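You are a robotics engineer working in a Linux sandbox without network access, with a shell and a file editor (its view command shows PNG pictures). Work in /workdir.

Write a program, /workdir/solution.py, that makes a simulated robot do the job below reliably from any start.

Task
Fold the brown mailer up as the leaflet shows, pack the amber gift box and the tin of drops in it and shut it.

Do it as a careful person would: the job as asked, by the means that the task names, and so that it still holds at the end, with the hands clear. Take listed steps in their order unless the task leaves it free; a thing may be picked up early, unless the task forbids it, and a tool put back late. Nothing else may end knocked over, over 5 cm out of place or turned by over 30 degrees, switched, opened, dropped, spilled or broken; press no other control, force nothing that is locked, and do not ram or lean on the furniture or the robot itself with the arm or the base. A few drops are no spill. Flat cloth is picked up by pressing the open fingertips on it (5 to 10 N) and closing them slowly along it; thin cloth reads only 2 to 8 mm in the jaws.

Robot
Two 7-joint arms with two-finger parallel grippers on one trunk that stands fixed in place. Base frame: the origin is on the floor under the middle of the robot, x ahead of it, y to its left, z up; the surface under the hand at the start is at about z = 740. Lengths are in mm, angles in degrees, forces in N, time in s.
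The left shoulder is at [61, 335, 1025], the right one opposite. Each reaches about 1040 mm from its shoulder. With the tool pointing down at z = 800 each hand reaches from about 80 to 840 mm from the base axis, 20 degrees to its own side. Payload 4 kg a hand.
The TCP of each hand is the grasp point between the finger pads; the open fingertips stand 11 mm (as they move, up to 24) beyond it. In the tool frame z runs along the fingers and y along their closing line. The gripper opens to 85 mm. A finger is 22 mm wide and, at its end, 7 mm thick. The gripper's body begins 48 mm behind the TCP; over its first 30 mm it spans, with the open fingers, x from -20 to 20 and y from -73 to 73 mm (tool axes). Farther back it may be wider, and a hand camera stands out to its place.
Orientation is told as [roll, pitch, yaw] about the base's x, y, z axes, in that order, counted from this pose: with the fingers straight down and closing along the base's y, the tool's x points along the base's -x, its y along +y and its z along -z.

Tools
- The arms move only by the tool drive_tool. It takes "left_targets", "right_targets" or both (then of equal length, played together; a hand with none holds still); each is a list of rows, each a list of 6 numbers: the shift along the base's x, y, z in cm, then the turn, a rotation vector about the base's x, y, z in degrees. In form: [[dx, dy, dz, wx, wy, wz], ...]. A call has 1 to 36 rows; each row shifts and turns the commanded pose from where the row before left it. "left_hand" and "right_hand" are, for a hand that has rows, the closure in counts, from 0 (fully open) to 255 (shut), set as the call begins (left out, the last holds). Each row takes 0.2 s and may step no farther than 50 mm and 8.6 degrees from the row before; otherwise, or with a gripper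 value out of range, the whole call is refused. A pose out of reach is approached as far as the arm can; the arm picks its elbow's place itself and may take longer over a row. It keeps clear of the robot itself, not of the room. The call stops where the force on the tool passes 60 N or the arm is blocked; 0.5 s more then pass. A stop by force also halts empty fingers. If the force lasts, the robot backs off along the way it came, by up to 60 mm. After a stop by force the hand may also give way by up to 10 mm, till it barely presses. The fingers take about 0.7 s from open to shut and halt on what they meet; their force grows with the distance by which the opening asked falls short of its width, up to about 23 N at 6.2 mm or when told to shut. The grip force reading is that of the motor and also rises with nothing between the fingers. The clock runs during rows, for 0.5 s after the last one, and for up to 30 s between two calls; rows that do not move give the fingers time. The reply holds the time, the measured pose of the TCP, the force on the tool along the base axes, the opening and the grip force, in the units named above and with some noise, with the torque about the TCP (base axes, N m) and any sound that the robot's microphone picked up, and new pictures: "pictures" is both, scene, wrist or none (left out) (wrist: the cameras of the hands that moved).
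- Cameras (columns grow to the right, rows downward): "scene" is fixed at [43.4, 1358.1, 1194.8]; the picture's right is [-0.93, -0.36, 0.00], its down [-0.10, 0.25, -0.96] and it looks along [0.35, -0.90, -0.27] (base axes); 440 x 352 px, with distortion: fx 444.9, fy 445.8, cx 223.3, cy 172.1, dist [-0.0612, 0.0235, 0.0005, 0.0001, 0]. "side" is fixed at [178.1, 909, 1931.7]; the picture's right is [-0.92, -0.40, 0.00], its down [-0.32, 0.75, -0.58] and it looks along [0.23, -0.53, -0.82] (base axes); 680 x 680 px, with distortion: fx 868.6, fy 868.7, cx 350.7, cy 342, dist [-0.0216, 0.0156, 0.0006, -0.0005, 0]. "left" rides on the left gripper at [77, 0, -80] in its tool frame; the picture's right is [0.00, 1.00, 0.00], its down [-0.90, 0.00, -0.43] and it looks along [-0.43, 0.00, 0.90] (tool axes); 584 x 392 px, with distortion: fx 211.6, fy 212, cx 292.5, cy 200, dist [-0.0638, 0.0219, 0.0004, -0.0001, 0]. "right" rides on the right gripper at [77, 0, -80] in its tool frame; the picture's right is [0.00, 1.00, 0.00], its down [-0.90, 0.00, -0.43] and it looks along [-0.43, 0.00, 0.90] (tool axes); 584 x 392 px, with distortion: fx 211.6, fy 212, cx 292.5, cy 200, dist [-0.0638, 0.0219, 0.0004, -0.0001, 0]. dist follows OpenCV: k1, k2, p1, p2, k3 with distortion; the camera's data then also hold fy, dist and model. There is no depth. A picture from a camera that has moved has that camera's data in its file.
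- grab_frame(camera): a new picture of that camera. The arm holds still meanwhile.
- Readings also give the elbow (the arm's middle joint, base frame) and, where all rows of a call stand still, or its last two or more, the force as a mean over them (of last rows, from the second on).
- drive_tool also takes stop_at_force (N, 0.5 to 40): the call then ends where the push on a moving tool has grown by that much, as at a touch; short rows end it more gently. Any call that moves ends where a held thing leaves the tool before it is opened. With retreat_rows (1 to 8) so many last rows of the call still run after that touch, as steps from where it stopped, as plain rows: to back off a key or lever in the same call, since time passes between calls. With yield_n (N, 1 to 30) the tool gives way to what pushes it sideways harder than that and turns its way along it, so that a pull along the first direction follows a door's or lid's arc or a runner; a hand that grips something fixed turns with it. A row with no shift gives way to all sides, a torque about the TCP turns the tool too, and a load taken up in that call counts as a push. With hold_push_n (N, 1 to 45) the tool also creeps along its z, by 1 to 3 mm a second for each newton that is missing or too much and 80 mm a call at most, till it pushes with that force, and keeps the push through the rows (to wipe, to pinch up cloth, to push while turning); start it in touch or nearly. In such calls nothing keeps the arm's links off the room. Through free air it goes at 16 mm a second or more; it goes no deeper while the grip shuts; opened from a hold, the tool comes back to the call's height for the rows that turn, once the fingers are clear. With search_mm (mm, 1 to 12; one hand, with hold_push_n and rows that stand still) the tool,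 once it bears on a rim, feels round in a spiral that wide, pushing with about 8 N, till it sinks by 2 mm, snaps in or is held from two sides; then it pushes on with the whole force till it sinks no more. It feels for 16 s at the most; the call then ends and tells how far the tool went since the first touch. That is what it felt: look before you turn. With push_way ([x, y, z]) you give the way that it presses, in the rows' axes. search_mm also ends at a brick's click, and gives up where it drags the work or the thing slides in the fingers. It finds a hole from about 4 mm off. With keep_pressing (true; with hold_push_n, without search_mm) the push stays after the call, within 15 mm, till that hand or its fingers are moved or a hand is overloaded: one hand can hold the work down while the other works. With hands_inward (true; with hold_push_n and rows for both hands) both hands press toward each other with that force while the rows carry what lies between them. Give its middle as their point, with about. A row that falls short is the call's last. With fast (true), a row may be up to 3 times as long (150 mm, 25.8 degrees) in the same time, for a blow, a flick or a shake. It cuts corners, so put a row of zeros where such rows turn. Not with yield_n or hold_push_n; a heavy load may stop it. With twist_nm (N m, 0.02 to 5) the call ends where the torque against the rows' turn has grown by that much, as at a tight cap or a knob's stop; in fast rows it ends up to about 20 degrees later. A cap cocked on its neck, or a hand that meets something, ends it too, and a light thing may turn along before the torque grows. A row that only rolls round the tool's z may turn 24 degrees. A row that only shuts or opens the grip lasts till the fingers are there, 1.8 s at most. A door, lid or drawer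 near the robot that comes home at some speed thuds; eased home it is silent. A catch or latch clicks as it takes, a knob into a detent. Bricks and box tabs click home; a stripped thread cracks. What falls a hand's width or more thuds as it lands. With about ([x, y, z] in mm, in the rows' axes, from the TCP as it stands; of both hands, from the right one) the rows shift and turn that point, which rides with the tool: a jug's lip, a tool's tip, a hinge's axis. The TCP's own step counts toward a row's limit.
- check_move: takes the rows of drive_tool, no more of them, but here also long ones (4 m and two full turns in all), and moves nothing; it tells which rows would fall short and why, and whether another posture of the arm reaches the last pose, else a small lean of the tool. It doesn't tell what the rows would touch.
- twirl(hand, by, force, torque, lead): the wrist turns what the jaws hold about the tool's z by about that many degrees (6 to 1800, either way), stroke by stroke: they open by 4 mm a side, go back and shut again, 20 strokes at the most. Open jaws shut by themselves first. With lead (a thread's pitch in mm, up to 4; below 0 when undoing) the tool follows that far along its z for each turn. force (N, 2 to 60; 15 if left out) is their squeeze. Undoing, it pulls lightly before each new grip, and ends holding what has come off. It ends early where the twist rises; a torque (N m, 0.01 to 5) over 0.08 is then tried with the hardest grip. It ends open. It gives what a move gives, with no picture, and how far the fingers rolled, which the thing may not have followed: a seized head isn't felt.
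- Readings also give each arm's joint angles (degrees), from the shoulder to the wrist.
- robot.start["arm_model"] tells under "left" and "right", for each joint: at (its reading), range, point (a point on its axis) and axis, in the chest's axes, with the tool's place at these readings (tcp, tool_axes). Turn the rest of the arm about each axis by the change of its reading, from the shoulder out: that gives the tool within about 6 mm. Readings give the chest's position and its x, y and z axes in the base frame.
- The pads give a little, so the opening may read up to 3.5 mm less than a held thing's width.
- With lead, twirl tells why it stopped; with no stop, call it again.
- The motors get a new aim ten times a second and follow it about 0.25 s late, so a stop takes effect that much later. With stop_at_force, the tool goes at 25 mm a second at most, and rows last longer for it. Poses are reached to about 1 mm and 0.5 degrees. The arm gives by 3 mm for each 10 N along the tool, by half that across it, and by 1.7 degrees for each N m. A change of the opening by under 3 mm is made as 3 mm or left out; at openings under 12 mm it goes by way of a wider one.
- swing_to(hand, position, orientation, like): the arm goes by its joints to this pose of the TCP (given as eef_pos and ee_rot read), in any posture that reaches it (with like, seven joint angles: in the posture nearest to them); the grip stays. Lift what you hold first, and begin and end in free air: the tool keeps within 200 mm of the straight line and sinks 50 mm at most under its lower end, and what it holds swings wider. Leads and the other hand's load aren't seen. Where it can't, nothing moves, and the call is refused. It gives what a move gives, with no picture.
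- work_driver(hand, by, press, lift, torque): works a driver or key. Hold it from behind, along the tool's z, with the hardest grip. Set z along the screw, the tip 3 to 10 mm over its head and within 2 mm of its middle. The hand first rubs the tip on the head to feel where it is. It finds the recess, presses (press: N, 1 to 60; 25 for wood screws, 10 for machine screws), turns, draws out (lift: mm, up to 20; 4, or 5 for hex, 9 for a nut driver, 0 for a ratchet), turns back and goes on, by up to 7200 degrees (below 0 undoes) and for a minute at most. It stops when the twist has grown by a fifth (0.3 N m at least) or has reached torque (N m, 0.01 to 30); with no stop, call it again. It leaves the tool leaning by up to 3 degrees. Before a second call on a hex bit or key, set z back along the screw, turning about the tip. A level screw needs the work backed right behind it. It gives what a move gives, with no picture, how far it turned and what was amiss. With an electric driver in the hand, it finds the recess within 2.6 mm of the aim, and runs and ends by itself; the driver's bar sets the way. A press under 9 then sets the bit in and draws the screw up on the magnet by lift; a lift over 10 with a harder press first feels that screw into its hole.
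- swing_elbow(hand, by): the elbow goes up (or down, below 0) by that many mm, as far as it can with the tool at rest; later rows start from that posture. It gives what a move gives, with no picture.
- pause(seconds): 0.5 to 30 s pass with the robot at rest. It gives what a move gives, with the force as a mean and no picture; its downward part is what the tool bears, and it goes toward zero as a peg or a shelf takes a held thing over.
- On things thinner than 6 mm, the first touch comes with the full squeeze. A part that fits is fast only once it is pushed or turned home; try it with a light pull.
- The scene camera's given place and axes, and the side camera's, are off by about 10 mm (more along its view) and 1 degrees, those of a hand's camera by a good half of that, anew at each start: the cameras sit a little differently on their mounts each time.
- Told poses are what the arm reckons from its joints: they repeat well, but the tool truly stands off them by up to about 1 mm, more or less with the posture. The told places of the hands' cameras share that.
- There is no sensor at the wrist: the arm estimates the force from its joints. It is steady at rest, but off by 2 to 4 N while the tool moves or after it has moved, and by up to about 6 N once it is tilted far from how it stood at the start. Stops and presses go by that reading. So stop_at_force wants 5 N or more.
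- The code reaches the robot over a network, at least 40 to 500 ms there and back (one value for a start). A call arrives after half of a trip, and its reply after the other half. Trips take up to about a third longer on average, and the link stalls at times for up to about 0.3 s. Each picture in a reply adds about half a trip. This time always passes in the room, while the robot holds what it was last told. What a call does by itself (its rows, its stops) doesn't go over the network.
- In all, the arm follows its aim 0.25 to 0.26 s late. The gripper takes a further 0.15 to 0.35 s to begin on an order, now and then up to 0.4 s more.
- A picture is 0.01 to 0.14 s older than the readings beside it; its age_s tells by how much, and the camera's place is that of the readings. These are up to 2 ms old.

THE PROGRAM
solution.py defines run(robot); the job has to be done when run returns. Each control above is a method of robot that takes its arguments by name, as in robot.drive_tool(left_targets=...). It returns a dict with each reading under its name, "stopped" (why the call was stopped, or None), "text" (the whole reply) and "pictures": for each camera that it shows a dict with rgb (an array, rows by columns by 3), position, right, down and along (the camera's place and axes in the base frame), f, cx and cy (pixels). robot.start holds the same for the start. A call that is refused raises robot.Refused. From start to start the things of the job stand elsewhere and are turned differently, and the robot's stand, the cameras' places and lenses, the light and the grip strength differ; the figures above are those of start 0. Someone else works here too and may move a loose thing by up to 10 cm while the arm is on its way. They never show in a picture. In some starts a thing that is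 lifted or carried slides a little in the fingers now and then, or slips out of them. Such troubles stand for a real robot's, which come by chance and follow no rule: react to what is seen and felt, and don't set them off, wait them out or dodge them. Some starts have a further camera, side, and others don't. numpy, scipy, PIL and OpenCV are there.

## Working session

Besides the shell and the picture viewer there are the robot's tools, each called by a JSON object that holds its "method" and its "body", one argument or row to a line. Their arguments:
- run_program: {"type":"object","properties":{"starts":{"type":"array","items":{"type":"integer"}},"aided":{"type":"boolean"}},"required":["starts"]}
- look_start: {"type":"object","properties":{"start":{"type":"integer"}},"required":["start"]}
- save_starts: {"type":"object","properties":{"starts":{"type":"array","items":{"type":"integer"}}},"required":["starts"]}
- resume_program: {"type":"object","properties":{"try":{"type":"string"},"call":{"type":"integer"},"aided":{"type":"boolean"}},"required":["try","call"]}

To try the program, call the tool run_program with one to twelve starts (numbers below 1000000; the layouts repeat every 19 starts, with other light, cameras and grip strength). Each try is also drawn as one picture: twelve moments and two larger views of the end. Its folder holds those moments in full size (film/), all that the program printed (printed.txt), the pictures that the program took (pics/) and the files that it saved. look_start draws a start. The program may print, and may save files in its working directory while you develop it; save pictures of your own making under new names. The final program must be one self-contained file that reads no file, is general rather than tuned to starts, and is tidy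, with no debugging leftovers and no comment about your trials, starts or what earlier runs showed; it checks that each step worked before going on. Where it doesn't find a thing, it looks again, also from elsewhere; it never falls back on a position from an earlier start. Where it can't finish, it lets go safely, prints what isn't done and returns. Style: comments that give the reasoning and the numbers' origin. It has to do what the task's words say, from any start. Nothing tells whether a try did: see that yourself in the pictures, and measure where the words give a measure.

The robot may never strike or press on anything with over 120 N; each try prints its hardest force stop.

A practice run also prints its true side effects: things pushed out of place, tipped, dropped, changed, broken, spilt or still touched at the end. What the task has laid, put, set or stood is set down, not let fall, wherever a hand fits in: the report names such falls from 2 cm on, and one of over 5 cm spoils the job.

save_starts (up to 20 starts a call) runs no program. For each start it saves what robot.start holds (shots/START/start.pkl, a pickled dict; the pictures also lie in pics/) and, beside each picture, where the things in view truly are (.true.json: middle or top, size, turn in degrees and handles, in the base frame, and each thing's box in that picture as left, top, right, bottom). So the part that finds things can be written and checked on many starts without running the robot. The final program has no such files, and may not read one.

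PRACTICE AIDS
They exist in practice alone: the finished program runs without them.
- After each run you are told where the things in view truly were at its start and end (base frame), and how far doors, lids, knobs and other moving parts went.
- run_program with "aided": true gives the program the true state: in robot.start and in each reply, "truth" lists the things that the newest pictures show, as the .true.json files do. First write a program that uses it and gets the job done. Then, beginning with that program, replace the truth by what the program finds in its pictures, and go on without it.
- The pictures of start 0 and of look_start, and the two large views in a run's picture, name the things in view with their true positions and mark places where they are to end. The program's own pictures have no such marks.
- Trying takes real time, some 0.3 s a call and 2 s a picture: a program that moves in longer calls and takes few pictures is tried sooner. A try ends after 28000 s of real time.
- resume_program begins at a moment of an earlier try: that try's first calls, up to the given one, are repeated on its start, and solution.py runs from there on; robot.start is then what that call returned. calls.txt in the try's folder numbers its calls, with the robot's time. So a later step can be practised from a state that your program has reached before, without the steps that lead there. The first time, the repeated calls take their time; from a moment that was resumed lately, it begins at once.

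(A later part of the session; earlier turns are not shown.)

```bash
cd /workdir; ls; wc -l fin/prog.py; sed -n 1,420p fin/prog.py
```

```text
__pycache__
camlib.py
ed.py
fin
lg
lib0.py
lib1.py
main1.py
main2.py
mk
mkd
mont.py
pics
runs
shots
sim
sm
solution.py
st1.py
st2.py
st3.py
st3_ok.py
st4.py
st4_ok.py
st5.py
start0
t1.py
t2.py
t3.py
t4.py
t5.py
t6.py
t7.py
tools_sheet.py
view
1383 fin/prog.py
"""Fold a die-cut mailer, pack the gift box and the tin in it, and shut it.

Lengths are in mm, angles in degrees. The hands are numbered by the side of the mailer that they
work on: -1 left, +1 right. Places on the mailer are given from the middle of its base: u to the
right (or a, outward on a hand's own side), v toward the lid, z up from the table.

The card springs back by about 40 % of a fold, so each panel that has to stand on its own is first
creased far beyond square. The hand cameras find the mailer by its outline against the blue table;
every step starts from a fresh look and is checked by the next one, by the jaws or by the tabs' click.
"""
import contextlib
import copy
import re

import cv2
import numpy as np
from scipy.spatial.transform import Rotation

LEFT, RIGHT = -1, 1
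NAME = {LEFT: 'left', RIGHT: 'right'}
TABLE = 740.0


class Failed(Exception):
    """A step did not work; the message says what was seen or felt."""


def vec(*parts):
    return np.array(parts, float)


def unit(v):
    return v / np.maximum(1e-9, np.linalg.norm(v, axis=-1, keepdims=True))


def sin(angle):
    return np.sin(np.radians(angle))


def cos(angle):
    return np.cos(np.radians(angle))


def rot(*turn):
    """Matrix of a rotation vector."""
    return Rotation.from_rotvec(turn, degrees=True).as_matrix()


def wrap(angle):
    return (angle + 180) % 360 - 180


def span(start, end, step=8):
    """Even steps from start (left out) to end."""
    return np.linspace(start, end, max(1, int(np.ceil(abs(end - start) / step))) + 1)[1:]


# ---------------------------------------------------------------------------------- the mailer
# The die cut, as measured on the flat blank. The creases lie in the middle of the 3 mm board.
HALF_BOARD = 1.5
HALF_LENGTH, HALF_WIDTH = 108.5, 66.7     # creases round the base
EAR_CREASE, WING_CREASE = 105.5, 97.0     # from the middle line
LID_HEIGHT, LID_WIDTH = 68.8, 130.0       # the lid's crease over the table; from it to the tuck's
SIDE_FLAP = 139.5                         # outer wall, wall top and inner wall, unfolded


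def die_cut():
    """panel: (parent, a point on its crease, the crease's direction, outline), parents first."""
    def both_ways(half):
        return half + [(-u, v) for u, v in reversed(half)]

    panels = {
        'base': (None, (0, 0), (1, 0), both_ways([(108.5, -66.7), (108.5, 66.7)])),
        'front': ('base', (0, -66.7), (-1, 0), both_ways([(105.5, -135.3), (105.5, -66.7)])),
        'back': ('base', (0, 66.7), (1, 0), both_ways([(105.5, 66.7), (105.5, 134)])),
        'lid': ('back', (0, 134), (1, 0), both_ways([(97, 134), (97, 264)])),
        'tuck': ('lid', (0, 264), (1, 0), both_ways([(92, 264), (92, 306), (86, 320), (72, 326)]))}
    ear = [(105.5, 69.5), (163, 69.5), (167, 73), (167, 116), (145, 129), (105.5, 132.5)]
    inner = [(183.1, 63), (248, 60), (248, 48), (251, 46), (251, 24), (248, 22)]
    wing = [(97, 258), (156, 238), (156, 191), (140, 167), (125, 150), (110, 139), (97, 136)]
    for h in NAME:
        for name, parent, outline in (
                ('front ear', 'front', [(a, -v) for a, v in ear]),
                ('back ear', 'back', ear),
                ('outer', 'base', [(108.5, -67), (176.5, -67), (176.5, 67), (108.5, 67)]),
                ('top', ('outer', h), [(176.5, -64), (183.1, -64), (183.1, 64), (176.5, 64)]),
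                ('inner', ('top', h), inner + [(a, -v) for a, v in reversed(inner)]),
                ('wing', 'lid', wing)):
            panels[name, h] = (parent, (h * outline[0][0], 0), (0, -h), [(h * a, v) for a, v in outline])
    return panels


def rim_points(panels):
    """Points about 7 mm apart along all outlines: places, directions and their panel's number."""
    places, directions, owners = [], [], []
    for number, panel in enumerate(panels.values()):
        corners = [vec(u, v, HALF_BOARD) for u, v in panel[3]]
        for p, q in zip(corners, corners[1:] + corners[:1]):
            count = max(1, round(np.linalg.norm(q - p) / 7))
            places += [p + (q - p) * (i + 0.5) / count for i in range(count)]
            directions += [unit(q - p)] * count
            owners += [number] * count
    return np.array(places), np.array(directions), np.array(owners)


PANELS = die_cut()
RIM, RIM_DIRECTION, RIM_OWNER = rim_points(PANELS)


class Mailer:
    """Where the mailer lies (turn 0: lid away from the robot) and how far each crease is folded."""

    def __init__(self, x, y, turn=0.0):
        self.x, self.y, self.turn = x, y, turn
        self.fold = dict.fromkeys(PANELS, 0.0)

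    def moved(self, x, y, turn):
        other = copy.deepcopy(self)
        other.x, other.y, other.turn = x, y, turn
        return other

    def way(self, h, a, v, z):
        """A direction on side h, in the base frame."""
        return rot(0, 0, self.turn - 90) @ vec(h * a, v, z)

    def at(self, h, a, v, z):
        return vec(self.x, self.y, TABLE) + self.way(h, a, v, z)

    def rims(self):
        """The outline points in the base frame, with their directions and their panels' normals."""
        frames = {None: (rot(0, 0, self.turn - 90), vec(self.x, self.y, TABLE))}
        for name, (parent, point, axis, _) in PANELS.items():
            outer, origin = frames[parent]
            turn, pivot = rot(*vec(*axis, 0) * self.fold[name]), vec(*point, HALF_BOARD)
            frames[name] = (outer @ turn, origin + outer @ (pivot - turn @ pivot))
        turns, origins = (np.array([frames[name][i] for name in PANELS])[RIM_OWNER] for i in (0, 1))
        return (np.einsum('nij,nj->ni', turns, RIM) + origins,
                np.einsum('nij,nj->ni', turns, RIM_DIRECTION), turns[:, :, 2])


# -------------------------------------------------------------------------------------- seeing
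def sample(image, pixels):
    """Bilinear look-up of an array of pixels; zero outside the picture."""
    return cv2.remap(image, pixels.astype(np.float32), None, cv2.INTER_LINEAR)


def ground(x0, x1, y0, y1, step, z):
    """A level grid of points; rows run along x, columns along y."""
    return np.stack(np.meshgrid(np.arange(x0, x1, step), np.arange(y0, y1, step), [z], indexing='ij'), -1)[:, :, 0]


class View:
    """A hand camera's picture without its distortion, sorted into card, table and the rest.

    mount is that camera's error: a turn (3), a shift (3), and how many pixels its blur adds to card.
    """

    def __init__(self, picture, mount):
        self.mount = mount
        self.position = np.array(picture['position'], float)
        self.axes = np.array([picture[k] for k in ('right', 'down', 'along')], float)
        self.focus, self.middle = vec(picture['f'], picture['fy']), vec(picture['cx'], picture['cy'])
        lens = np.array([[self.focus[0], 0, self.middle[0]], [0, self.focus[1], self.middle[1]], [0, 0, 1]])
        rgb = cv2.undistort(np.asarray(picture['rgb'], np.float32), lens, np.array(picture['dist'], float))
        self.red, self.green, self.blue = cv2.split(cv2.GaussianBlur(rgb, (0, 0), 0.7))
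        self.warmth = self.red - self.blue
        # Card is warm and the table cool under any colour cast; the gripper is too dark to be either.
        hue = self.warmth / (self.red + self.blue + 20)
        self.card = ((hue > 0.12) & (self.red > 60)).astype(np.float32)
        self.table = ((hue < -0.02) & (self.blue > 35)).astype(np.float32)
        self.votes = self.card - self.table

    def pixel(self, points):
        local = ((points - self.position) @ self.axes.T - self.mount[3:6]) @ rot(*self.mount[:3])
        return local[..., :2] / np.maximum(local[..., 2:], 10) * self.focus + self.middle

    def confine(self, room):
        """Only what has the free table behind it may vote: wall, floor and leaflet are brown too."""
        rows, columns = np.indices(self.votes.shape)
        rays = np.dstack([(np.dstack([columns, rows]) - self.middle) / self.focus, np.ones(rows.shape)]) @ self.axes
        hits = self.position + rays * ((TABLE - self.position[2]) / np.minimum(rays[..., 2:], -1e-3))
        self.votes = (self.card - self.table) * room.holds(hits[..., 0], hits[..., 1], 15)
        return self

    def silhouette(self, mailer):
        points, _, normals = mailer.rims()
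        mask = np.zeros(self.card.shape, np.uint8)
        for face in (-HALF_BOARD, 0, HALF_BOARD):
            pixels = np.round(np.clip(self.pixel(points + face * normals), -4000, 4000) * 8).astype(np.int32)
            for number in range(len(PANELS)):
                cv2.fillPoly(mask, [pixels[RIM_OWNER == number]], 1, shift=3)
        return mask.astype(np.float32)

    def edges(self, mailer, reach):
        """Look across the expected silhouette, reach pixels each way, for a step from card to table.

        Gives the outline points that found one, their outward normals, the pixels where they ought
        to lie, and the number of points that the picture contradicts.
        """
        points, directions, normals = mailer.rims()
        pixels = self.pixel(points)
        across = unit(self.pixel(points + directions) - pixels) @ np.array([[0, 1], [-1, 0]])
        thickness = np.abs(np.sum((self.pixel(points + HALF_BOARD * normals) - pixels) * across, -1))
        which = np.tile(np.arange(len(points)), 2)
        outward = np.vstack([across, -across])
        steps = np.arange(-reach - 4, reach + 5)
        lines = pixels[which, None] + outward[:, None] * (thickness[which, None] + steps)[..., None]
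        middle = reach + 4
        exposed = sample(1 - self.silhouette(mailer), lines[:, middle + 2:middle + 5]).min(1) > 0.7
        if not exposed.any():
            return which[exposed], outward[exposed], outward[exposed], 0
        which, outward, lines = which[exposed], outward[exposed], lines[exposed]
        votes = sample(self.votes, lines[:, [middle - 3, middle + 3]])
        against = np.sum((votes[:, 0] < -0.5) | (votes[:, 1] > 0.5))
        drop = np.maximum(0, -np.gradient(sample(self.warmth, lines), axis=1))
        merit = (drop[:, 3:-3] * (sample(self.card, lines)[:, :-6] > 0.5) * (sample(self.table, lines)[:, 6:] > 0.5)
                 / (1 + (2 * steps[3:-3] / reach) ** 2))
        window = merit.argmax(1)[:, None] + np.arange(1, 6)
        weights = np.take_along_axis(drop, window, 1) + 1e-6
        offset = np.sum(weights * steps[window], 1) / weights.sum(1)
        found = merit.max(1) > 1
        return which[found], outward[found], (pixels[which] + outward * offset[:, None])[found], against


def search(views, mailer, reach, step, turns):
    """Coarse search: the place within reach, and the turn, at which most of the mailer is seen as card."""
    points = mailer.moved(0, 0, 0).rims()[0]
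    centres = np.array([points[RIM_OWNER == number].mean(0) for number in range(len(PANELS))])
    points = (0.85 * points + 0.15 * centres[RIM_OWNER])[::5]
    shifts = ground(-reach, reach + 1, -reach, reach + 1, step, 0).reshape(-1, 3) + vec(mailer.x, mailer.y, 0)
    best = []
    for turn in mailer.turn + np.asarray(turns, float):
        placed = shifts[:, None] + points @ rot(0, 0, turn).T
        votes = sum(sample(0.4 * np.maximum(view.votes, 0) - view.table, view.pixel(placed)).sum(1) for view in views)
        best.append((votes.max(), *shifts[votes.argmax(), :2], wrap(turn)))
    return mailer.moved(*max(best)[1:])


def scan(views, mailer, panel, angles):
    """The fold of a panel, out of angles, at which the silhouette covers most card and least table.

    A panel that shows no difference keeps the fold that was expected.
    """
    trial = copy.deepcopy(mailer)

    def merit(angle):
        trial.fold[panel] = angle
        covered = sum(np.sum(view.silhouette(trial) * view.votes) for view in views)
        return covered - 2 * abs(angle - mailer.fold[panel])

    return max([mailer.fold[panel], *angles], key=merit)


def fit(views, mailer, panels=(), mounts=()):
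    """Robust least squares on the silhouette's edges, for the place, the given panels' folds and the
    given cameras' mount errors. Gives the mailer and the share of its silhouette that agrees."""
    mailer = copy.deepcopy(mailer)
    start = np.concatenate([[mailer.x, mailer.y, mailer.turn], [mailer.fold[p] for p in panels], *mounts])
    # The spreads keep what the pictures don't show near what was expected. The mounts' are the robot's data.
    spread = vec(40, 40, 10, *[6] * len(panels), *[0.6, 0.6, 0.6, 6, 6, 6, 0.5] * len(mounts))

    def misses(values, edges):
        mailer.x, mailer.y, mailer.turn = values[:3]
        mailer.fold.update(zip(panels, values[3:]))
        for mount, part in zip(mounts, values[3 + len(panels):].reshape(-1, 7)):
            mount[:] = part
        points = mailer.rims()[0]
        return np.concatenate([np.sum((view.pixel(points[which]) - aim) * outward, -1) + view.mount[6]
                               for view, (which, outward, aim, _) in zip(views, edges)])

    values = start.copy()
    for reach in (18, 14, 10, 7, 5, 4, 4):
        edges = [view.edges(mailer, reach) for view in views]
        miss = misses(values, edges)
        slopes = np.array([misses(values + 0.1 * e, edges) - miss for e in np.eye(len(values))]).T / 0.1
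        change = np.zeros(len(values))
        for _ in range(4):
            weight = 0.25 / (1 + ((miss + slopes @ change) / (reach / 4)) ** 2)
            change = np.linalg.solve(slopes.T * weight @ slopes + np.diag(spread ** -2),
                                     (start - values) / spread ** 2 - slopes.T * weight @ miss)
        values += change
        miss = misses(values, edges)
    agreeing = np.sum(np.abs(miss) < 2)
    # The added 10 keeps a handful of points from passing for a good match.
    return mailer, agreeing / (agreeing + sum(e[3] for e in edges) + 10)


class Room:
    """The free part of the table: from its near edge to the leaflet's stand, from the windbreak on
    its right to its left edge. It is read from views of the flat blank and the table round it."""

    def __init__(self, views, mailer):
        grid = ground(100, 1200, -1000, 1000, 5, TABLE)
        xs, ys = grid[:, 0, 0], grid[0, :, 1]
        pixels = [view.pixel(grid) for view in views]
        blue = sum(sample(view.table, p) for view, p in zip(views, pixels)) > 0.9
        blue = cv2.morphologyEx(blue.astype(np.uint8), cv2.MORPH_OPEN, np.ones((3, 3)))
        _, parts, sizes, _ = cv2.connectedComponentsWithStats(blue)
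        if len(sizes) < 2:
            raise Failed('the table was not seen')
        blue = parts == 1 + sizes[1:, cv2.CC_STAT_AREA].argmax()
        self.near = np.median(xs[blue.argmax(0)][blue.any(0)])
        rows = blue[(xs > self.near + 30) & (xs < self.near + 400)]
        self.right, self.left = np.median(ys[rows.argmax(1)]), np.median(ys[::-1][rows[:, ::-1].argmax(1)])
        # The stand is the large patch on the table that no view shows blue, other than the blank.
        cover = ~blue & (grid[..., 0] > self.near + 300) & (grid[..., 1] > self.right + 40) & (grid[..., 1] < self.left - 40)
        cover &= sum(sample(np.float32(view.green > 90) * (1 - view.silhouette(mailer)), p)
                     for view, p in zip(views, pixels)) > 1.5
        cover = cv2.morphologyEx(cover.astype(np.uint8), cv2.MORPH_OPEN, np.ones((9, 25)))
        self.far = xs[cover.any(1).argmax()] if cover.any() else xs[blue.any(1)].max()

    def holds(self, x, y, margin):
        return (x > self.near + margin) & (x < self.far - margin) & (y > self.right + margin) & (y < self.left - margin)


class Item:
    """A thing to pack: its width in the jaws, its height, its hand, and its place (a, v) in the mailer."""

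    def __init__(self, name, width, height, hand, place, is_round):
        self.name, self.width, self.height = name, width, height
        self.hand, self.place, self.is_round = hand, place, is_round

    def pattern(self, turn, step, background):
        """How warm its top looks from above, with a margin of background round it."""
        x, y = np.moveaxis(ground(-50, 50.1, -50, 50.1, step, 0) @ rot(0, 0, turn), -1, 0)[:2]
        if self.is_round:
            face = np.where(np.hypot(x, y) < 27, 2.0, background)
            mask = np.hypot(x, y) < 40
        else:
            # Navy, with a light border, an amber oval at one end and lettering at the other.
            beyond = np.maximum(np.abs(x) - 37.5, np.abs(y) - 25)
            face = np.select([beyond > 0, beyond > -3, np.hypot((x - 19) / 9, y / 12) < 1,
                              (np.abs(x + 13) < 17) & (np.abs(y + 5) < 6)], [background, 0.9, 2.0, 0.9], 0.4)
            mask = beyond < 9
        return cv2.GaussianBlur(face.astype(np.float32), (0, 0), 1.5 / step), mask.astype(np.float32)

    def match(self, view, box, step, turns, floor, allowed):
        grid = ground(box[0] - 50, box[1] + 50, box[2] - 50, box[3] + 50, step, TABLE + floor + self.height)
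        pixels = view.pixel(grid)
        # On card the tin stands out by its red, not by its warmth.
        top = sample(view.red - view.green if self.is_round else view.warmth, pixels)
        background = (1.0 if self.is_round else 1.6) if floor else 0.0
        best = []
        for turn in [0] if self.is_round else turns:
            face, mask = self.pattern(turn, step, background)
            score = np.nan_to_num(cv2.matchTemplate(top, face, cv2.TM_CCOEFF_NORMED, mask=mask), posinf=0, neginf=0)
            gain = cv2.matchTemplate(top, face, cv2.TM_CCOEFF, mask=mask) / (mask.sum() * face[mask > 0].var())
            x, y = np.moveaxis(grid[:score.shape[0], :score.shape[1], :2] + 50, -1, 0)
            score *= (gain > 12) * allowed(x, y)
            i = score.argmax()
            best.append((score.flat[i], x.flat[i], y.flat[i], turn))
        return max(best)

    def find(self, views, box, allowed, floor=0):
        """Its place and turn within box (x from, to, y from, to) and where allowed, or None.
        floor is the height of the card that it stands on, if any."""
        best = [(0, 0, 0, 0)]
        for view in views:
            score, x, y, turn = self.match(view, box, 100 / 30, range(0, 360, 15), floor, allowed)
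            if score > 0.5:
                best.append(self.match(view, (x - 6, x + 6, y - 6, y + 6), 1, turn + np.arange(-12, 13, 2), floor, allowed))
        score, x, y, turn = max(best)
        return vec(x, y, turn) if score > (0.8 if self.is_round else 0.62) else None


# Side by side, clear of the wings (a > 92), the tuck's sweep (v < -45) and each other's jaws.
GIFT_BOX = Item('amber gift box', 50, 22, LEFT, (35, 12), False)
TIN = Item('tin of drops', 54, 20, RIGHT, (36, 20), True)


# -------------------------------------------------------------------------------------- moving
# A pose is [x, y, z of the TCP, lean (a level rotation vector, x and y), yaw]. Yaw runs on past 180,
# so that rows between two poses turn the way that the wrist can.
FINGERS_DOWN = np.diag([-1.0, 1.0, -1.0])
SHUT_TIP = (0, 0, 24)      # the end of the shut fingers in the tool frame; it is 22 by 14 mm
SHUT, OPEN = 0, 85         # openings
SHOULDER = {h: vec(61, -h * 335, 1025) for h in NAME}


def tool_axes(pose):
    return rot(pose[3], pose[4], 0) @ rot(0, 0, pose[5]) @ FINGERS_DOWN


def make_pose(position, turn, near_yaw):
    """The pose for a rotation matrix counted from fingers down, with its yaw closest to near_yaw."""
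    lean = unit(np.cross([0, 0, 1], turn[:, 2])) * np.degrees(np.arccos(min(1, turn[2, 2])))
    upright = rot(*-lean) @ turn
    yaw = np.degrees(np.arctan2(upright[1, 0], upright[0, 0]))
    return vec(*position, lean[0], lean[1], near_yaw + wrap(yaw - near_yaw))


def turned(pose, point, turn):
    """A pose after a rigid turn (rotation vector) about a point."""
    matrix = rot(*turn)
    return make_pose(point + matrix @ (pose[:3] - point), matrix @ tool_axes(pose) @ FINGERS_DOWN, pose[5] + turn[2])


def shifted(pose, shift):
    return pose + vec(*shift, 0, 0, 0)


def raised(pose, height):
    return shifted(pose, (0, 0, height))


def drawn_back(pose, distance):
    return shifted(pose, -distance * tool_axes(pose)[:, 2])


def leaning(position, yaw, lean):
    """A pose whose top leans toward its own camera; at a lean of -25 the camera looks straight down."""
    x, y, _ = rot(0, 0, yaw) @ vec(-lean, 0, 0)
    return vec(*position, -y, x, yaw)


def tip_reach(opening):
    """How far the fingertips stand beyond the TCP: they swing on 57 mm links, from 11 (open) to 24 (shut)."""
    return np.sqrt(57.1 ** 2 - (opening / 2 - 5) ** 2) - 32.9
```

```bash
cd /workdir; sed -n 420,900p fin/prog.py
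```

```text
def posture(h, pose, swivel):
    """Joint angles and elbow for a pose, with the elbow swung outward by swivel from its highest place.
    From the arm model: upper arm 421, forearm 314, wrist centre 310 behind the TCP."""
    axes = tool_axes(pose)
    tool, shoulder, up = axes[:, 2], SHOULDER[h], vec(0, 0, 1)
    to_wrist = pose[:3] - 310 * tool - shoulder
    length, along = min(np.linalg.norm(to_wrist), 733), unit(to_wrist)
    foot = (421 ** 2 - 314 ** 2 + length ** 2) / (2 * length)
    high = unit(up - along * along[2])
    upper = unit(foot * along + np.sqrt(421 ** 2 - foot ** 2) * (cos(swivel) * high + h * sin(swivel) * np.cross(along, high)))
    fore = unit(length * along - 421 * upper)
    hinges = [unit(np.cross(p, q)) for p, q in ((up, upper), (upper, fore), (fore, tool))]

    def bend(p, q):
        return np.arccos(np.clip(p @ q, -1, 1))

    def roll(p, q, axis):
        return -h * np.arctan2(np.cross(p, q) @ axis, p @ q)

    joints = [h * np.arctan2(upper[1], upper[0]), bend(upper, up), roll(hinges[0], hinges[1], upper), bend(upper, fore),
              roll(hinges[1], hinges[2], fore), bend(fore, tool), roll(np.cross(tool, hinges[2]), axes[:, 0], tool)]
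    return np.degrees(joints), shoulder + 421 * upper


class Arms:
    """Drives the hands through absolute poses, and keeps what they felt and heard."""

    def __init__(self, robot):
        self.robot, self.reply = robot, robot.start
        self.aim = {h: vec(0, 0, 0, 0, 0, -90 * h) for h in NAME}
        self.pressing = set()      # hands whose push the robot keeps up by itself
        self.carrying = False
        self.clicks = 0
        self.sync(*NAME)

    def note(self, reply):
        self.reply = reply
        self.clicks += str(reply.get('heard', '')).count('click')

    def sync(self, *hands):
        """Take the measured pose as the commanded one: true in free air and after a stop."""
        for h in hands:
            turn = Rotation.from_euler('xyz', self.reply[NAME[h] + '_ee_rot'], degrees=True).as_matrix()
            self.aim[h] = make_pose(self.reply[NAME[h] + '_eef_pos'], turn, self.aim[h][5])

    def opening(self, h):
        return self.reply[NAME[h] + '_grip_width']

    def wait(self, seconds):
        self.note(self.robot.pause(seconds=seconds))

    def steps(self, h, poses, step, turn):
        """The poses from the commanded one on, filled in so that no row is longer than step and turn."""
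        steps, last = [], self.aim[h]
        for pose in poses:
            change = pose - last
            count = max(np.linalg.norm(change[:3]) / step, (np.linalg.norm(change[3:5]) + abs(change[5])) / turn)
            steps += list(np.linspace(last, pose, max(1, int(np.ceil(count - 1e-6))) + 1)[1:])
            last = pose
        return steps

    def move(self, ways, jaws=None, step=45, **options):
        """Play each hand's poses (ways), with the openings (jaws) set as they begin."""
        step, turn = (100, 24) if options.get('fast') else (step, 8.4)
        todo = {h: self.steps(h, poses, step, turn) for h, poses in ways.items()}
        self.pressing -= set(ways)
        while any(todo.values()):
            count = min(36, max(map(len, todo.values())))
            call = {NAME[h] + '_hand': int(np.clip(3 * (85.2 - width), 0, 255)) for h, width in (jaws or {}).items()}
            for h, steps in todo.items():
                poses = [self.aim[h]] + steps[:count]
                poses += poses[-1:] * (count + 1 - len(poses))
                call[NAME[h] + '_targets'] = [
                    [*((q - p)[:3] / 10).tolist(),
                     *Rotation.from_matrix(tool_axes(q) @ tool_axes(p).T).as_rotvec(degrees=True).tolist()]
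                    for p, q in zip(poses, poses[1:])]
                self.aim[h] = poses[-1]
            self.note(self.robot.drive_tool(**call, **options))
            stopped = self.reply['stopped'] or ''
            if 'left the tool' in stopped and not self.carrying:
                # Card that slides out between spread fingers ends a call too, and takes the push off
                # both hands: go on from that row, and have a holding hand push again.
                row = re.search(r'row (\d+)', stopped)
                done = int(row.group(1)) if row else count
                rest = {h: todo.get(h, [])[done:] or [self.aim[h]] for h in NAME if h not in self.pressing}
                self.sync(*rest)
                todo = {h: self.steps(h, poses, step, turn) for h, poses in rest.items()}
            elif stopped:
                self.sync(*NAME)
                raise Failed(stopped)
            elif 'out of reach' in self.reply['text']:
                wanted = dict(self.aim)
                self.sync(*todo)
                if any(np.linalg.norm(wanted[h][:3] - self.aim[h][:3]) > 6 for h in todo):
                    raise Failed('a pose is out of reach')
                return
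            else:
                todo = {h: steps[count:] for h, steps in todo.items()}

    def set_jaws(self, h, width, rows=3):
        """Open or shut one hand where it stands. The fingers start up to 0.75 s late and take 0.7 s."""
        self.move({h: [self.aim[h]] * rows}, {h: width})

    def press_down(self, h, force):
        self.move({h: [self.aim[h]] * 6}, hold_push_n=force, push_way=[0, 0, -1], keep_pressing=True)
        self.pressing.add(h)

    def rise(self, h, height):
        self.move({h: [raised(self.aim[h], height)]})
        self.sync(h)

    def swing(self, h, pose, swivel):
        """Go to a pose in a chosen posture. Rows keep the posture that they begin with, so this is
        what keeps the joints off their stops, and the right elbow off the windbreak, in what follows."""
        angles = Rotation.from_matrix(tool_axes(pose) @ FINGERS_DOWN).as_euler('xyz', degrees=True)
        for change in (0, -15, 10):
            try:
                self.note(self.robot.swing_to(hand=NAME[h], position=pose[:3].tolist(), orientation=angles.tolist(),
                                              like=posture(h, pose, swivel + change)[0].tolist()))
            except self.robot.Refused:
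                continue
            self.aim[h] = pose.copy()
            if not self.reply['stopped']:
                return
            self.sync(*NAME)
            break
        raise Failed('the %s arm found no way to its pose' % NAME[h])

    def reach(self, poses, swivel, **options):
        """Take the hands up and over to poses in free air: by rows, or by a swing if that would
        twist a joint by more than a quarter turn."""
        # Rows let an elbow sink outward bit by bit; on the right that would end at the windbreak.
        sunk = posture(RIGHT, self.aim[RIGHT], swivel)[1][2] - self.reply['right_elbow'][2]
        if sunk > 20:
            with contextlib.suppress(self.robot.Refused):
                self.note(self.robot.swing_elbow(hand='right', by=float(sunk)))
        twisted = [h for h, pose in poses.items()
                   if np.abs(posture(h, pose, swivel)[0] - self.reply[NAME[h] + '_joint angles']).max() > 90]
        ways = {h: [raised(self.aim[h], max(0, TABLE + 200 - self.aim[h][2])),
                    vec(*pose[:3], *self.aim[h][3:]) if h in twisted else pose] for h, pose in poses.items()}
        if twisted:
            self.move(ways, fast=True)
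            for h in twisted:
                self.swing(h, poses[h], swivel)
            ways = {h: [pose] for h, pose in poses.items()}
        self.move(ways, fast=True, **options)


# ------------------------------------------------------------------------------------- the job
def on_lid(a, r, depth=0.0, closing=0.0):
    """(a, v, z) of a point r up the lid and depth inside it, with the back wall square and the lid
    closed by that angle."""
    return vec(a, HALF_WIDTH - r * sin(closing) - depth * cos(closing), LID_HEIGHT + r * cos(closing) - depth * sin(closing))


class Job:
    def __init__(self, robot):
        self.robot, self.arms = robot, Arms(robot)
        self.mounts = {h: np.zeros(7) for h in NAME}
        self.mailer = self.room = self.lane = None
        self.views = []
        self.places = {}       # item: x, y, turn where it was last seen on the table
        self.packed = set()
        self.latched = set()   # sides whose tabs are in their slots
        self.holder = RIGHT    # the hand that holds the mailer down; it lets go last

    # ---- poses

    def pose(self, h, a, v, z, out=0, back=0, spin=0, tip=SHUT_TIP, normal=None):
        """Hand h with the tool point tip at (a, v, z). Its top leans outward and toward the lid by out
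        and back; spin 0 puts its camera to the front, 90 inward, 180 to the back. With normal, the
        shut fingers touch a face with that normal by their nearest corner."""
        lean = self.mailer.way(h, out, back, 0)
        pose = vec(0, 0, 0, -lean[1], lean[0], self.mailer.turn - h * spin)
        axes = tool_axes(pose)
        if normal is not None:
            toward = np.clip(-6 * axes.T @ self.mailer.way(h, *normal), -1, 1)
            tip = (11 * toward[0], 6 * toward[1], SHUT_TIP[2])
        pose[:3] = self.mailer.at(h, a, v, z) - axes @ tip
        return pose

    def behind_wall(self, h, a, side, fold, r, out, back, spin=0, overlap=0):
        """Shut fingers on the outer face of the front (side -1) or back (+1) wall, r from its crease.
        With overlap their flank lies on the wall's edge, and their tip that far under it."""
        v = side * (HALF_WIDTH + r * cos(fold) + HALF_BOARD * sin(fold))
        z = HALF_BOARD + r * sin(fold) - HALF_BOARD * cos(fold)
        if overlap:
            return self.pose(h, a, v, z, out, back, spin, tip=(side * 11, 0, SHUT_TIP[2] - overlap))
        return self.pose(h, a, v, z, out, back, spin, normal=(0, side * sin(fold), -cos(fold)))

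    def travel(self, h, a, v, z, jaws):
        """Go through free air without turning the hand, to where a swing is clear of the mailer."""
        self.arms.move({h: [vec(*self.pose(h, a, v, z)[:3], *self.arms.aim[h][3:])]}, {h: jaws}, fast=True)

    def hold_down(self, h, a, v, out, force, high=80, meanwhile=None):
        """Pin the card to the table. Its creases take up to 0.4 N m, far more than its weight gives."""
        def over(z):
            return self.pose(h, a, v, 3 + z, out, normal=(0, 0, 1))

        self.holder = h
        self.arms.move({h: [over(high), over(14)], **(meanwhile or {})}, {h: SHUT})
        self.arms.move({h: [over(-8)]}, step=11)
        self.arms.press_down(h, force)

    def pinch(self, h, what):
        """Shut the jaws on one thickness of the board."""
        self.arms.set_jaws(h, SHUT, 4)
        if not 1.2 < self.arms.opening(h) < 7:
            raise Failed('the jaws read %.1f mm on the %s' % (self.arms.opening(h), what))

    def let_go(self):
        """Open what is spread or holds card, and draw each hand back the way that its fingers point."""
        self.arms.carrying = False
        for h in (-self.holder, self.holder):
            try:
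                width = self.arms.opening(h)
                if width > 1:
                    self.arms.set_jaws(h, min(OPEN, width + 25))
                self.arms.move({h: [drawn_back(self.arms.aim[h], 90)]}, step=15)
                self.arms.sync(h)
            except (Failed, self.robot.Refused) as trouble:
                print('while letting go:', trouble)

    # ---- looking

    def take_views(self, pictures):
        self.views = [View(pictures[NAME[h]], self.mounts[h]) for h in NAME if NAME[h] in pictures]
        return [view.confine(self.room) for view in self.views] if self.room else self.views

    def locate(self, views, doubtful=()):
        """Update the mailer from views, searching wider each time. doubtful: panels that may stand
        anywhere. Panels that lie on the table or are locked keep their fold and fix the place."""
        loose = ['lid', 'tuck', ('wing', LEFT), ('wing', RIGHT)] if self.mailer.fold['back'] or doubtful else []
        if len(self.latched) < 2:
            for wall in ('front', 'back'):
                if self.mailer.fold[wall] or wall in doubtful:
                    loose += [wall] + [(wall + ' ear', h) for h in NAME if h not in self.latched]
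        loose += [panel for panel in doubtful if panel not in loose]
        for area in (None, (40, 8, range(-12, 13, 4)), (150, 15, range(-45, 46, 9))):
            mailer = search(views, self.mailer, *area) if area else self.mailer
            if doubtful:
                mailer = fit(views, mailer, loose)[0]
                for panel in doubtful:
                    mailer.fold[panel] = scan(views, mailer, panel, range(0, 101, 5))
            mailer, agreement = fit(views, mailer, loose)
            if agreement > 0.7:
                self.mailer = mailer
                return True
        return False

    def look(self, *doubtful):
        """Find the mailer from beside both its ends, over the top of its wings; failing that, from higher."""
        for side, ahead, height, spin in ((200, 0, 260, 20), (230, -50, 340, 50), (170, 30, 380, 20)):
            x = np.clip(self.mailer.x + ahead, 380, 560)
            y = max(self.mailer.y, self.room.right + 480)
            poses = {h: leaning((x, y - h * side, TABLE + height), -h * spin, 0) for h in NAME}
            try:
                self.arms.reach(poses, 15, pictures='wrist')
            except Failed as trouble:
                print('looking:', trouble)
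                continue
            self.arms.sync(*NAME)
            if self.locate(self.take_views(self.arms.reply['pictures']), doubtful):
                return
        raise Failed('the mailer was not recognised')

    def grab_view(self, h):
        return self.take_views(self.robot.grab_frame(camera=NAME[h])['pictures'])

    def glance(self, h, *doubtful):
        """Update the mailer from one hand's camera, wherever that hand stands."""
        return self.locate(self.grab_view(h), doubtful)

    def survey(self):
        """Find the blank, the table's free part and the items. Each camera sees the blank from three
        headings, which tells the errors of its mount apart from the blank's place."""
        stations = ((420, 200, 1010, 170, -10), (540, 230, 1010, 95, -20), (430, 230, 1080, 20, 0))
        views = []
        for lift in (0, 60):
            poses = [{h: leaning((x, -h * y, z + lift), -h * spin, lean) for h in NAME} for x, y, z, spin, lean in stations]
            # One arm may have to get out of the other's way first.
            waiting = [LEFT, RIGHT]
            for attempt in range(4):
                try:
                    if waiting:
                        self.arms.swing(waiting[0], poses[0][waiting[0]], -5)
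                        waiting.pop(0)
                except Failed:
                    waiting.reverse()
            for pose in poses:
                self.arms.move({h: [pose[h]] for h in NAME}, {LEFT: OPEN, RIGHT: OPEN}, fast=True, pictures='wrist')
                views += self.take_views(self.arms.reply['pictures'])
            views = views[-6:]
            mailer = search(views, Mailer(460, 0), 300, 25, range(0, 360, 12))
            mailer = search(views, mailer, 24, 8, range(-9, 10, 3))
            mailer, agreement = fit(views, mailer, mounts=list(self.mounts.values()))
            if agreement > 0.85:
                break
        else:
            raise Failed('the blank was not found')
        self.mailer, self.room = mailer, Room(views, mailer)
        # The y at which the work is done. The right arm needs 590 mm between it and the windbreak;
        # beyond 80 it no longer reaches the lid.
        self.lane = float(np.clip(self.room.right + 590, 45, 80))
        for item in (GIFT_BOX, TIN):
            self.spot(item, views)

    def spot(self, item, views, near=None):
        """Note where an item stands on the table: anywhere, or within 140 mm of near."""
        room = self.room
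        box = (room.near, room.far, room.right, room.left)
        if near is not None:
            box = (near[0] - 140, near[0] + 140, near[1] - 140, near[1] + 140)
        place = item.find(views, box, lambda x, y: room.holds(x, y, 10))
        if place is not None:
            self.places[item] = place
        return place is not None

    def until(self, what, done, act, *doubtful, tries=3):
        """Act and look until a step is done."""
        for _ in range(tries):
            if done():
                return
            try:
                act()
            except Failed as trouble:
                print('%s: %s' % (what, trouble))
                self.let_go()
            self.look(*doubtful)
        if not done():
            raise Failed(what + ' did not work')

    def fold_until(self, what, panel, angle, act, tries=3):
        self.until(what, lambda: self.mailer.fold[panel] >= angle, act, panel, tries=tries)

    # ---- the items

    def grasp_pose(self, item, x, y, yaw, height, lean=12):
        """Jaws across an item that is height over the table, their tips 7 mm over its foot. The lean
        keeps the hand clear of the upright lid when it sets the item down."""
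        return leaning((x, y, TABLE + height + 7 + tip_reach(item.width)), yaw, lean)

    def over_item(self, item, height):
        """The gift box is taken across its width, the tin with the camera away from the windbreak.
        Close to the shoulder the hand has to turn round, or lean further, for the elbow to fold enough."""
        h, (x, y, turn) = item.hand, self.places[item]
        spin = (-h * turn - 15) % 180 + 15
        spins = (90, 180) if item.is_round else [s for s in (spin, spin + 180) if s < 290]
        poses = [self.grasp_pose(item, x, y, -h * s, 0, lean) for lean in (12, 20, 28) for s in spins]
        return raised(min(poses, key=lambda pose: max(138, posture(h, pose, 15)[0][3])), height)

    def seek(self, item):
        """Find an item on the table: in the last views, from over its last place, or along its side."""
        h, room = item.hand, self.room
        if self.spot(item, self.views, self.places.get(item)):
            return
        stations = [self.places[item][:2]] if item in self.places else []
        stations += [(x, self.lane - h * side) for side in (300, 480) for x in (380, 560)]
        for x, y in stations:
            pose = leaning((np.clip(x, 330, 600), np.clip(y, room.right + 220, 640), TABLE + 300), -h * 90, -15)
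            self.arms.move({h: [raised(self.arms.aim[h], pose[2] - self.arms.aim[h][2])]}, fast=True)
            self.arms.swing(h, pose, 10)
            if self.spot(item, self.grab_view(h)):
                return
        raise Failed('the %s was not found' % item.name)

    def pick(self, item):
        h, arms = item.hand, self.arms
        self.holder = -h
        self.seek(item)
        high = self.over_item(item, 170)
        arms.move({h: [vec(*(0.4 * arms.aim[h][:2] + 0.6 * high[:2]), TABLE + 260, *arms.aim[h][3:])]}, {h: OPEN}, fast=True)
        arms.swing(h, high, 15)
        # Someone may move it meanwhile: close in until a look from just over it finds it where expected.
        for height in (150, 60, 60, 60):
            expected = self.places[item]
            arms.move({h: [self.over_item(item, height)]}, pictures='wrist')
            if not self.spot(item, self.take_views(arms.reply['pictures']), expected):
                raise Failed('the %s is no longer there' % item.name)
            if height < 100 and np.linalg.norm((self.places[item] - expected)[:2]) < 8:
                break
        arms.move({h: [self.over_item(item, 32)]})
        arms.move({h: [self.over_item(item, 0)]}, stop_at_force=12)
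        # 5 mm short of its width: a firm hold that does not crush, and a reading that tells it is there.
        arms.set_jaws(h, item.width - 5, 5)
        self.check_held(item)
        arms.carrying = True

    def check_held(self, item):
        if not -3.5 < self.arms.opening(item.hand) - item.width < 4:
            raise Failed('the jaws read %.1f mm on the %s' % (self.arms.opening(item.hand), item.name))

    def set_down(self, item, pose):
        h, arms = item.hand, self.arms
        arms.move({h: [raised(pose, 8)]})
        self.check_held(item)
        arms.move({h: [raised(pose, -1)]}, step=5)
        arms.carrying = False
        arms.set_jaws(h, item.width + 9, 4)
        arms.move({h: [raised(pose, 90)]})

    def is_clear(self, x, y, route, margin=0):
        """Whether an item there is out of the way of the hands, which reach 340 mm to each side at
        table height, and of the mailer along its route."""
        rims = np.vstack([mailer.rims()[0][::3, :2] for mailer in route])
        return abs(y - self.lane) > 400 + margin and np.linalg.norm(rims - (x, y), axis=1).min() > 70 + margin

    def make_room(self, route):
        """Stand the items aside where they are in the way."""
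        room = self.room
        for item in (GIFT_BOX, TIN):
            if item in self.places:
                self.spot(item, self.views, self.places[item])
            spots = [(x, self.lane - item.hand * side) for x in range(400, 601, 50) for side in range(430, 700, 40)]
            spots = [p for p in spots if room.holds(*p, 60) and p[1] > room.right + 110 and self.is_clear(*p, route, 20)]

            def done():
                return not spots or item in self.places and self.is_clear(*self.places[item][:2], route)

            def stand_aside():
                self.pick(item)
                x, y = min(spots, key=lambda p: np.linalg.norm(p - self.places[item][:2]))
                held = self.arms.aim[item.hand]
                pose = vec(x, y, *held[2:])
                self.arms.move({item.hand: [raised(held, 15), raised(pose, 15)]})
                self.set_down(item, pose)
                self.places[item][:2] = x, y

            self.until('standing the %s aside' % item.name, done, stand_aside, tries=4)

    def inside(self, item):
        """Where the last views show an item in the mailer: (a, v, turn against its length), or None."""
        m, h = self.mailer, item.hand

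        def local(x, y):
            u, v = rot(0, 0, 90 - m.turn)[:2, :2] @ np.array([np.ravel(x) - m.x, np.ravel(y) - m.y])
            return u.reshape(np.shape(x)), v.reshape(np.shape(x))

        def on_floor(x, y):
            u, v = local(x, y)
            return (np.abs(u) < 80) & (np.abs(v) < 45)

        place = item.find(self.views, (m.x - 60, m.x + 60, m.y - 90, m.y + 90), on_floor, floor=3)
        if place is not None:
            u, v = local(*place[:2])
            return vec(h * u, v, place[2] - m.turn)

    def pack(self, item):
        """Carry an item in, low until the side wall so that a slip does no harm, and see that it lies
        clear of where the wings and the tuck go. One that slipped inside is slid to its place."""
        h, arms = item.hand, self.arms

        def held_at(a, v, height):
            return self.grasp_pose(item, *self.mailer.at(h, a, v, 0)[:2], self.mailer.turn, height)

        def carry_in():
            self.pick(item)
            a, v = item.place
            arms.move({h: [raised(arms.aim[h], 15), held_at(200, -15, 15), held_at(165, -15, 90), held_at(a, v - 12, 90),
                           held_at(a, v, 60)]})
            self.set_down(item, held_at(a, v, 3))

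        def slide(a, v):
            lean = np.clip(-a / 4, -18, 18), np.clip(-v / 2.5 - 8, -22, 8)
            arms.move({h: [self.pose(h, a, -10, 130, *lean)]}, {h: SHUT})
            arms.move({h: [self.pose(h, a, v, 45, *lean), self.pose(h, a, v, item.height - 1, *lean)]}, step=12)
            arms.move({h: [self.pose(h, *item.place, item.height - 1, *lean)]}, step=8)
            arms.rise(h, 90)

        for _ in range(5):
            found = None
            try:
                if item in self.packed:
                    arms.move({h: [raised(arms.aim[h], max(0, TABLE + 130 - arms.aim[h][2])), held_at(30, -20, 130)]},
                              {h: OPEN}, pictures='wrist')
                    self.take_views(arms.reply['pictures'])
                    found = self.inside(item)
                    if found is not None:
                        a, v, turn = found
                        half = (27, 27) if item.is_round else np.abs(rot(0, 0, turn)[:2, :2]) @ (25, 37.5)
```

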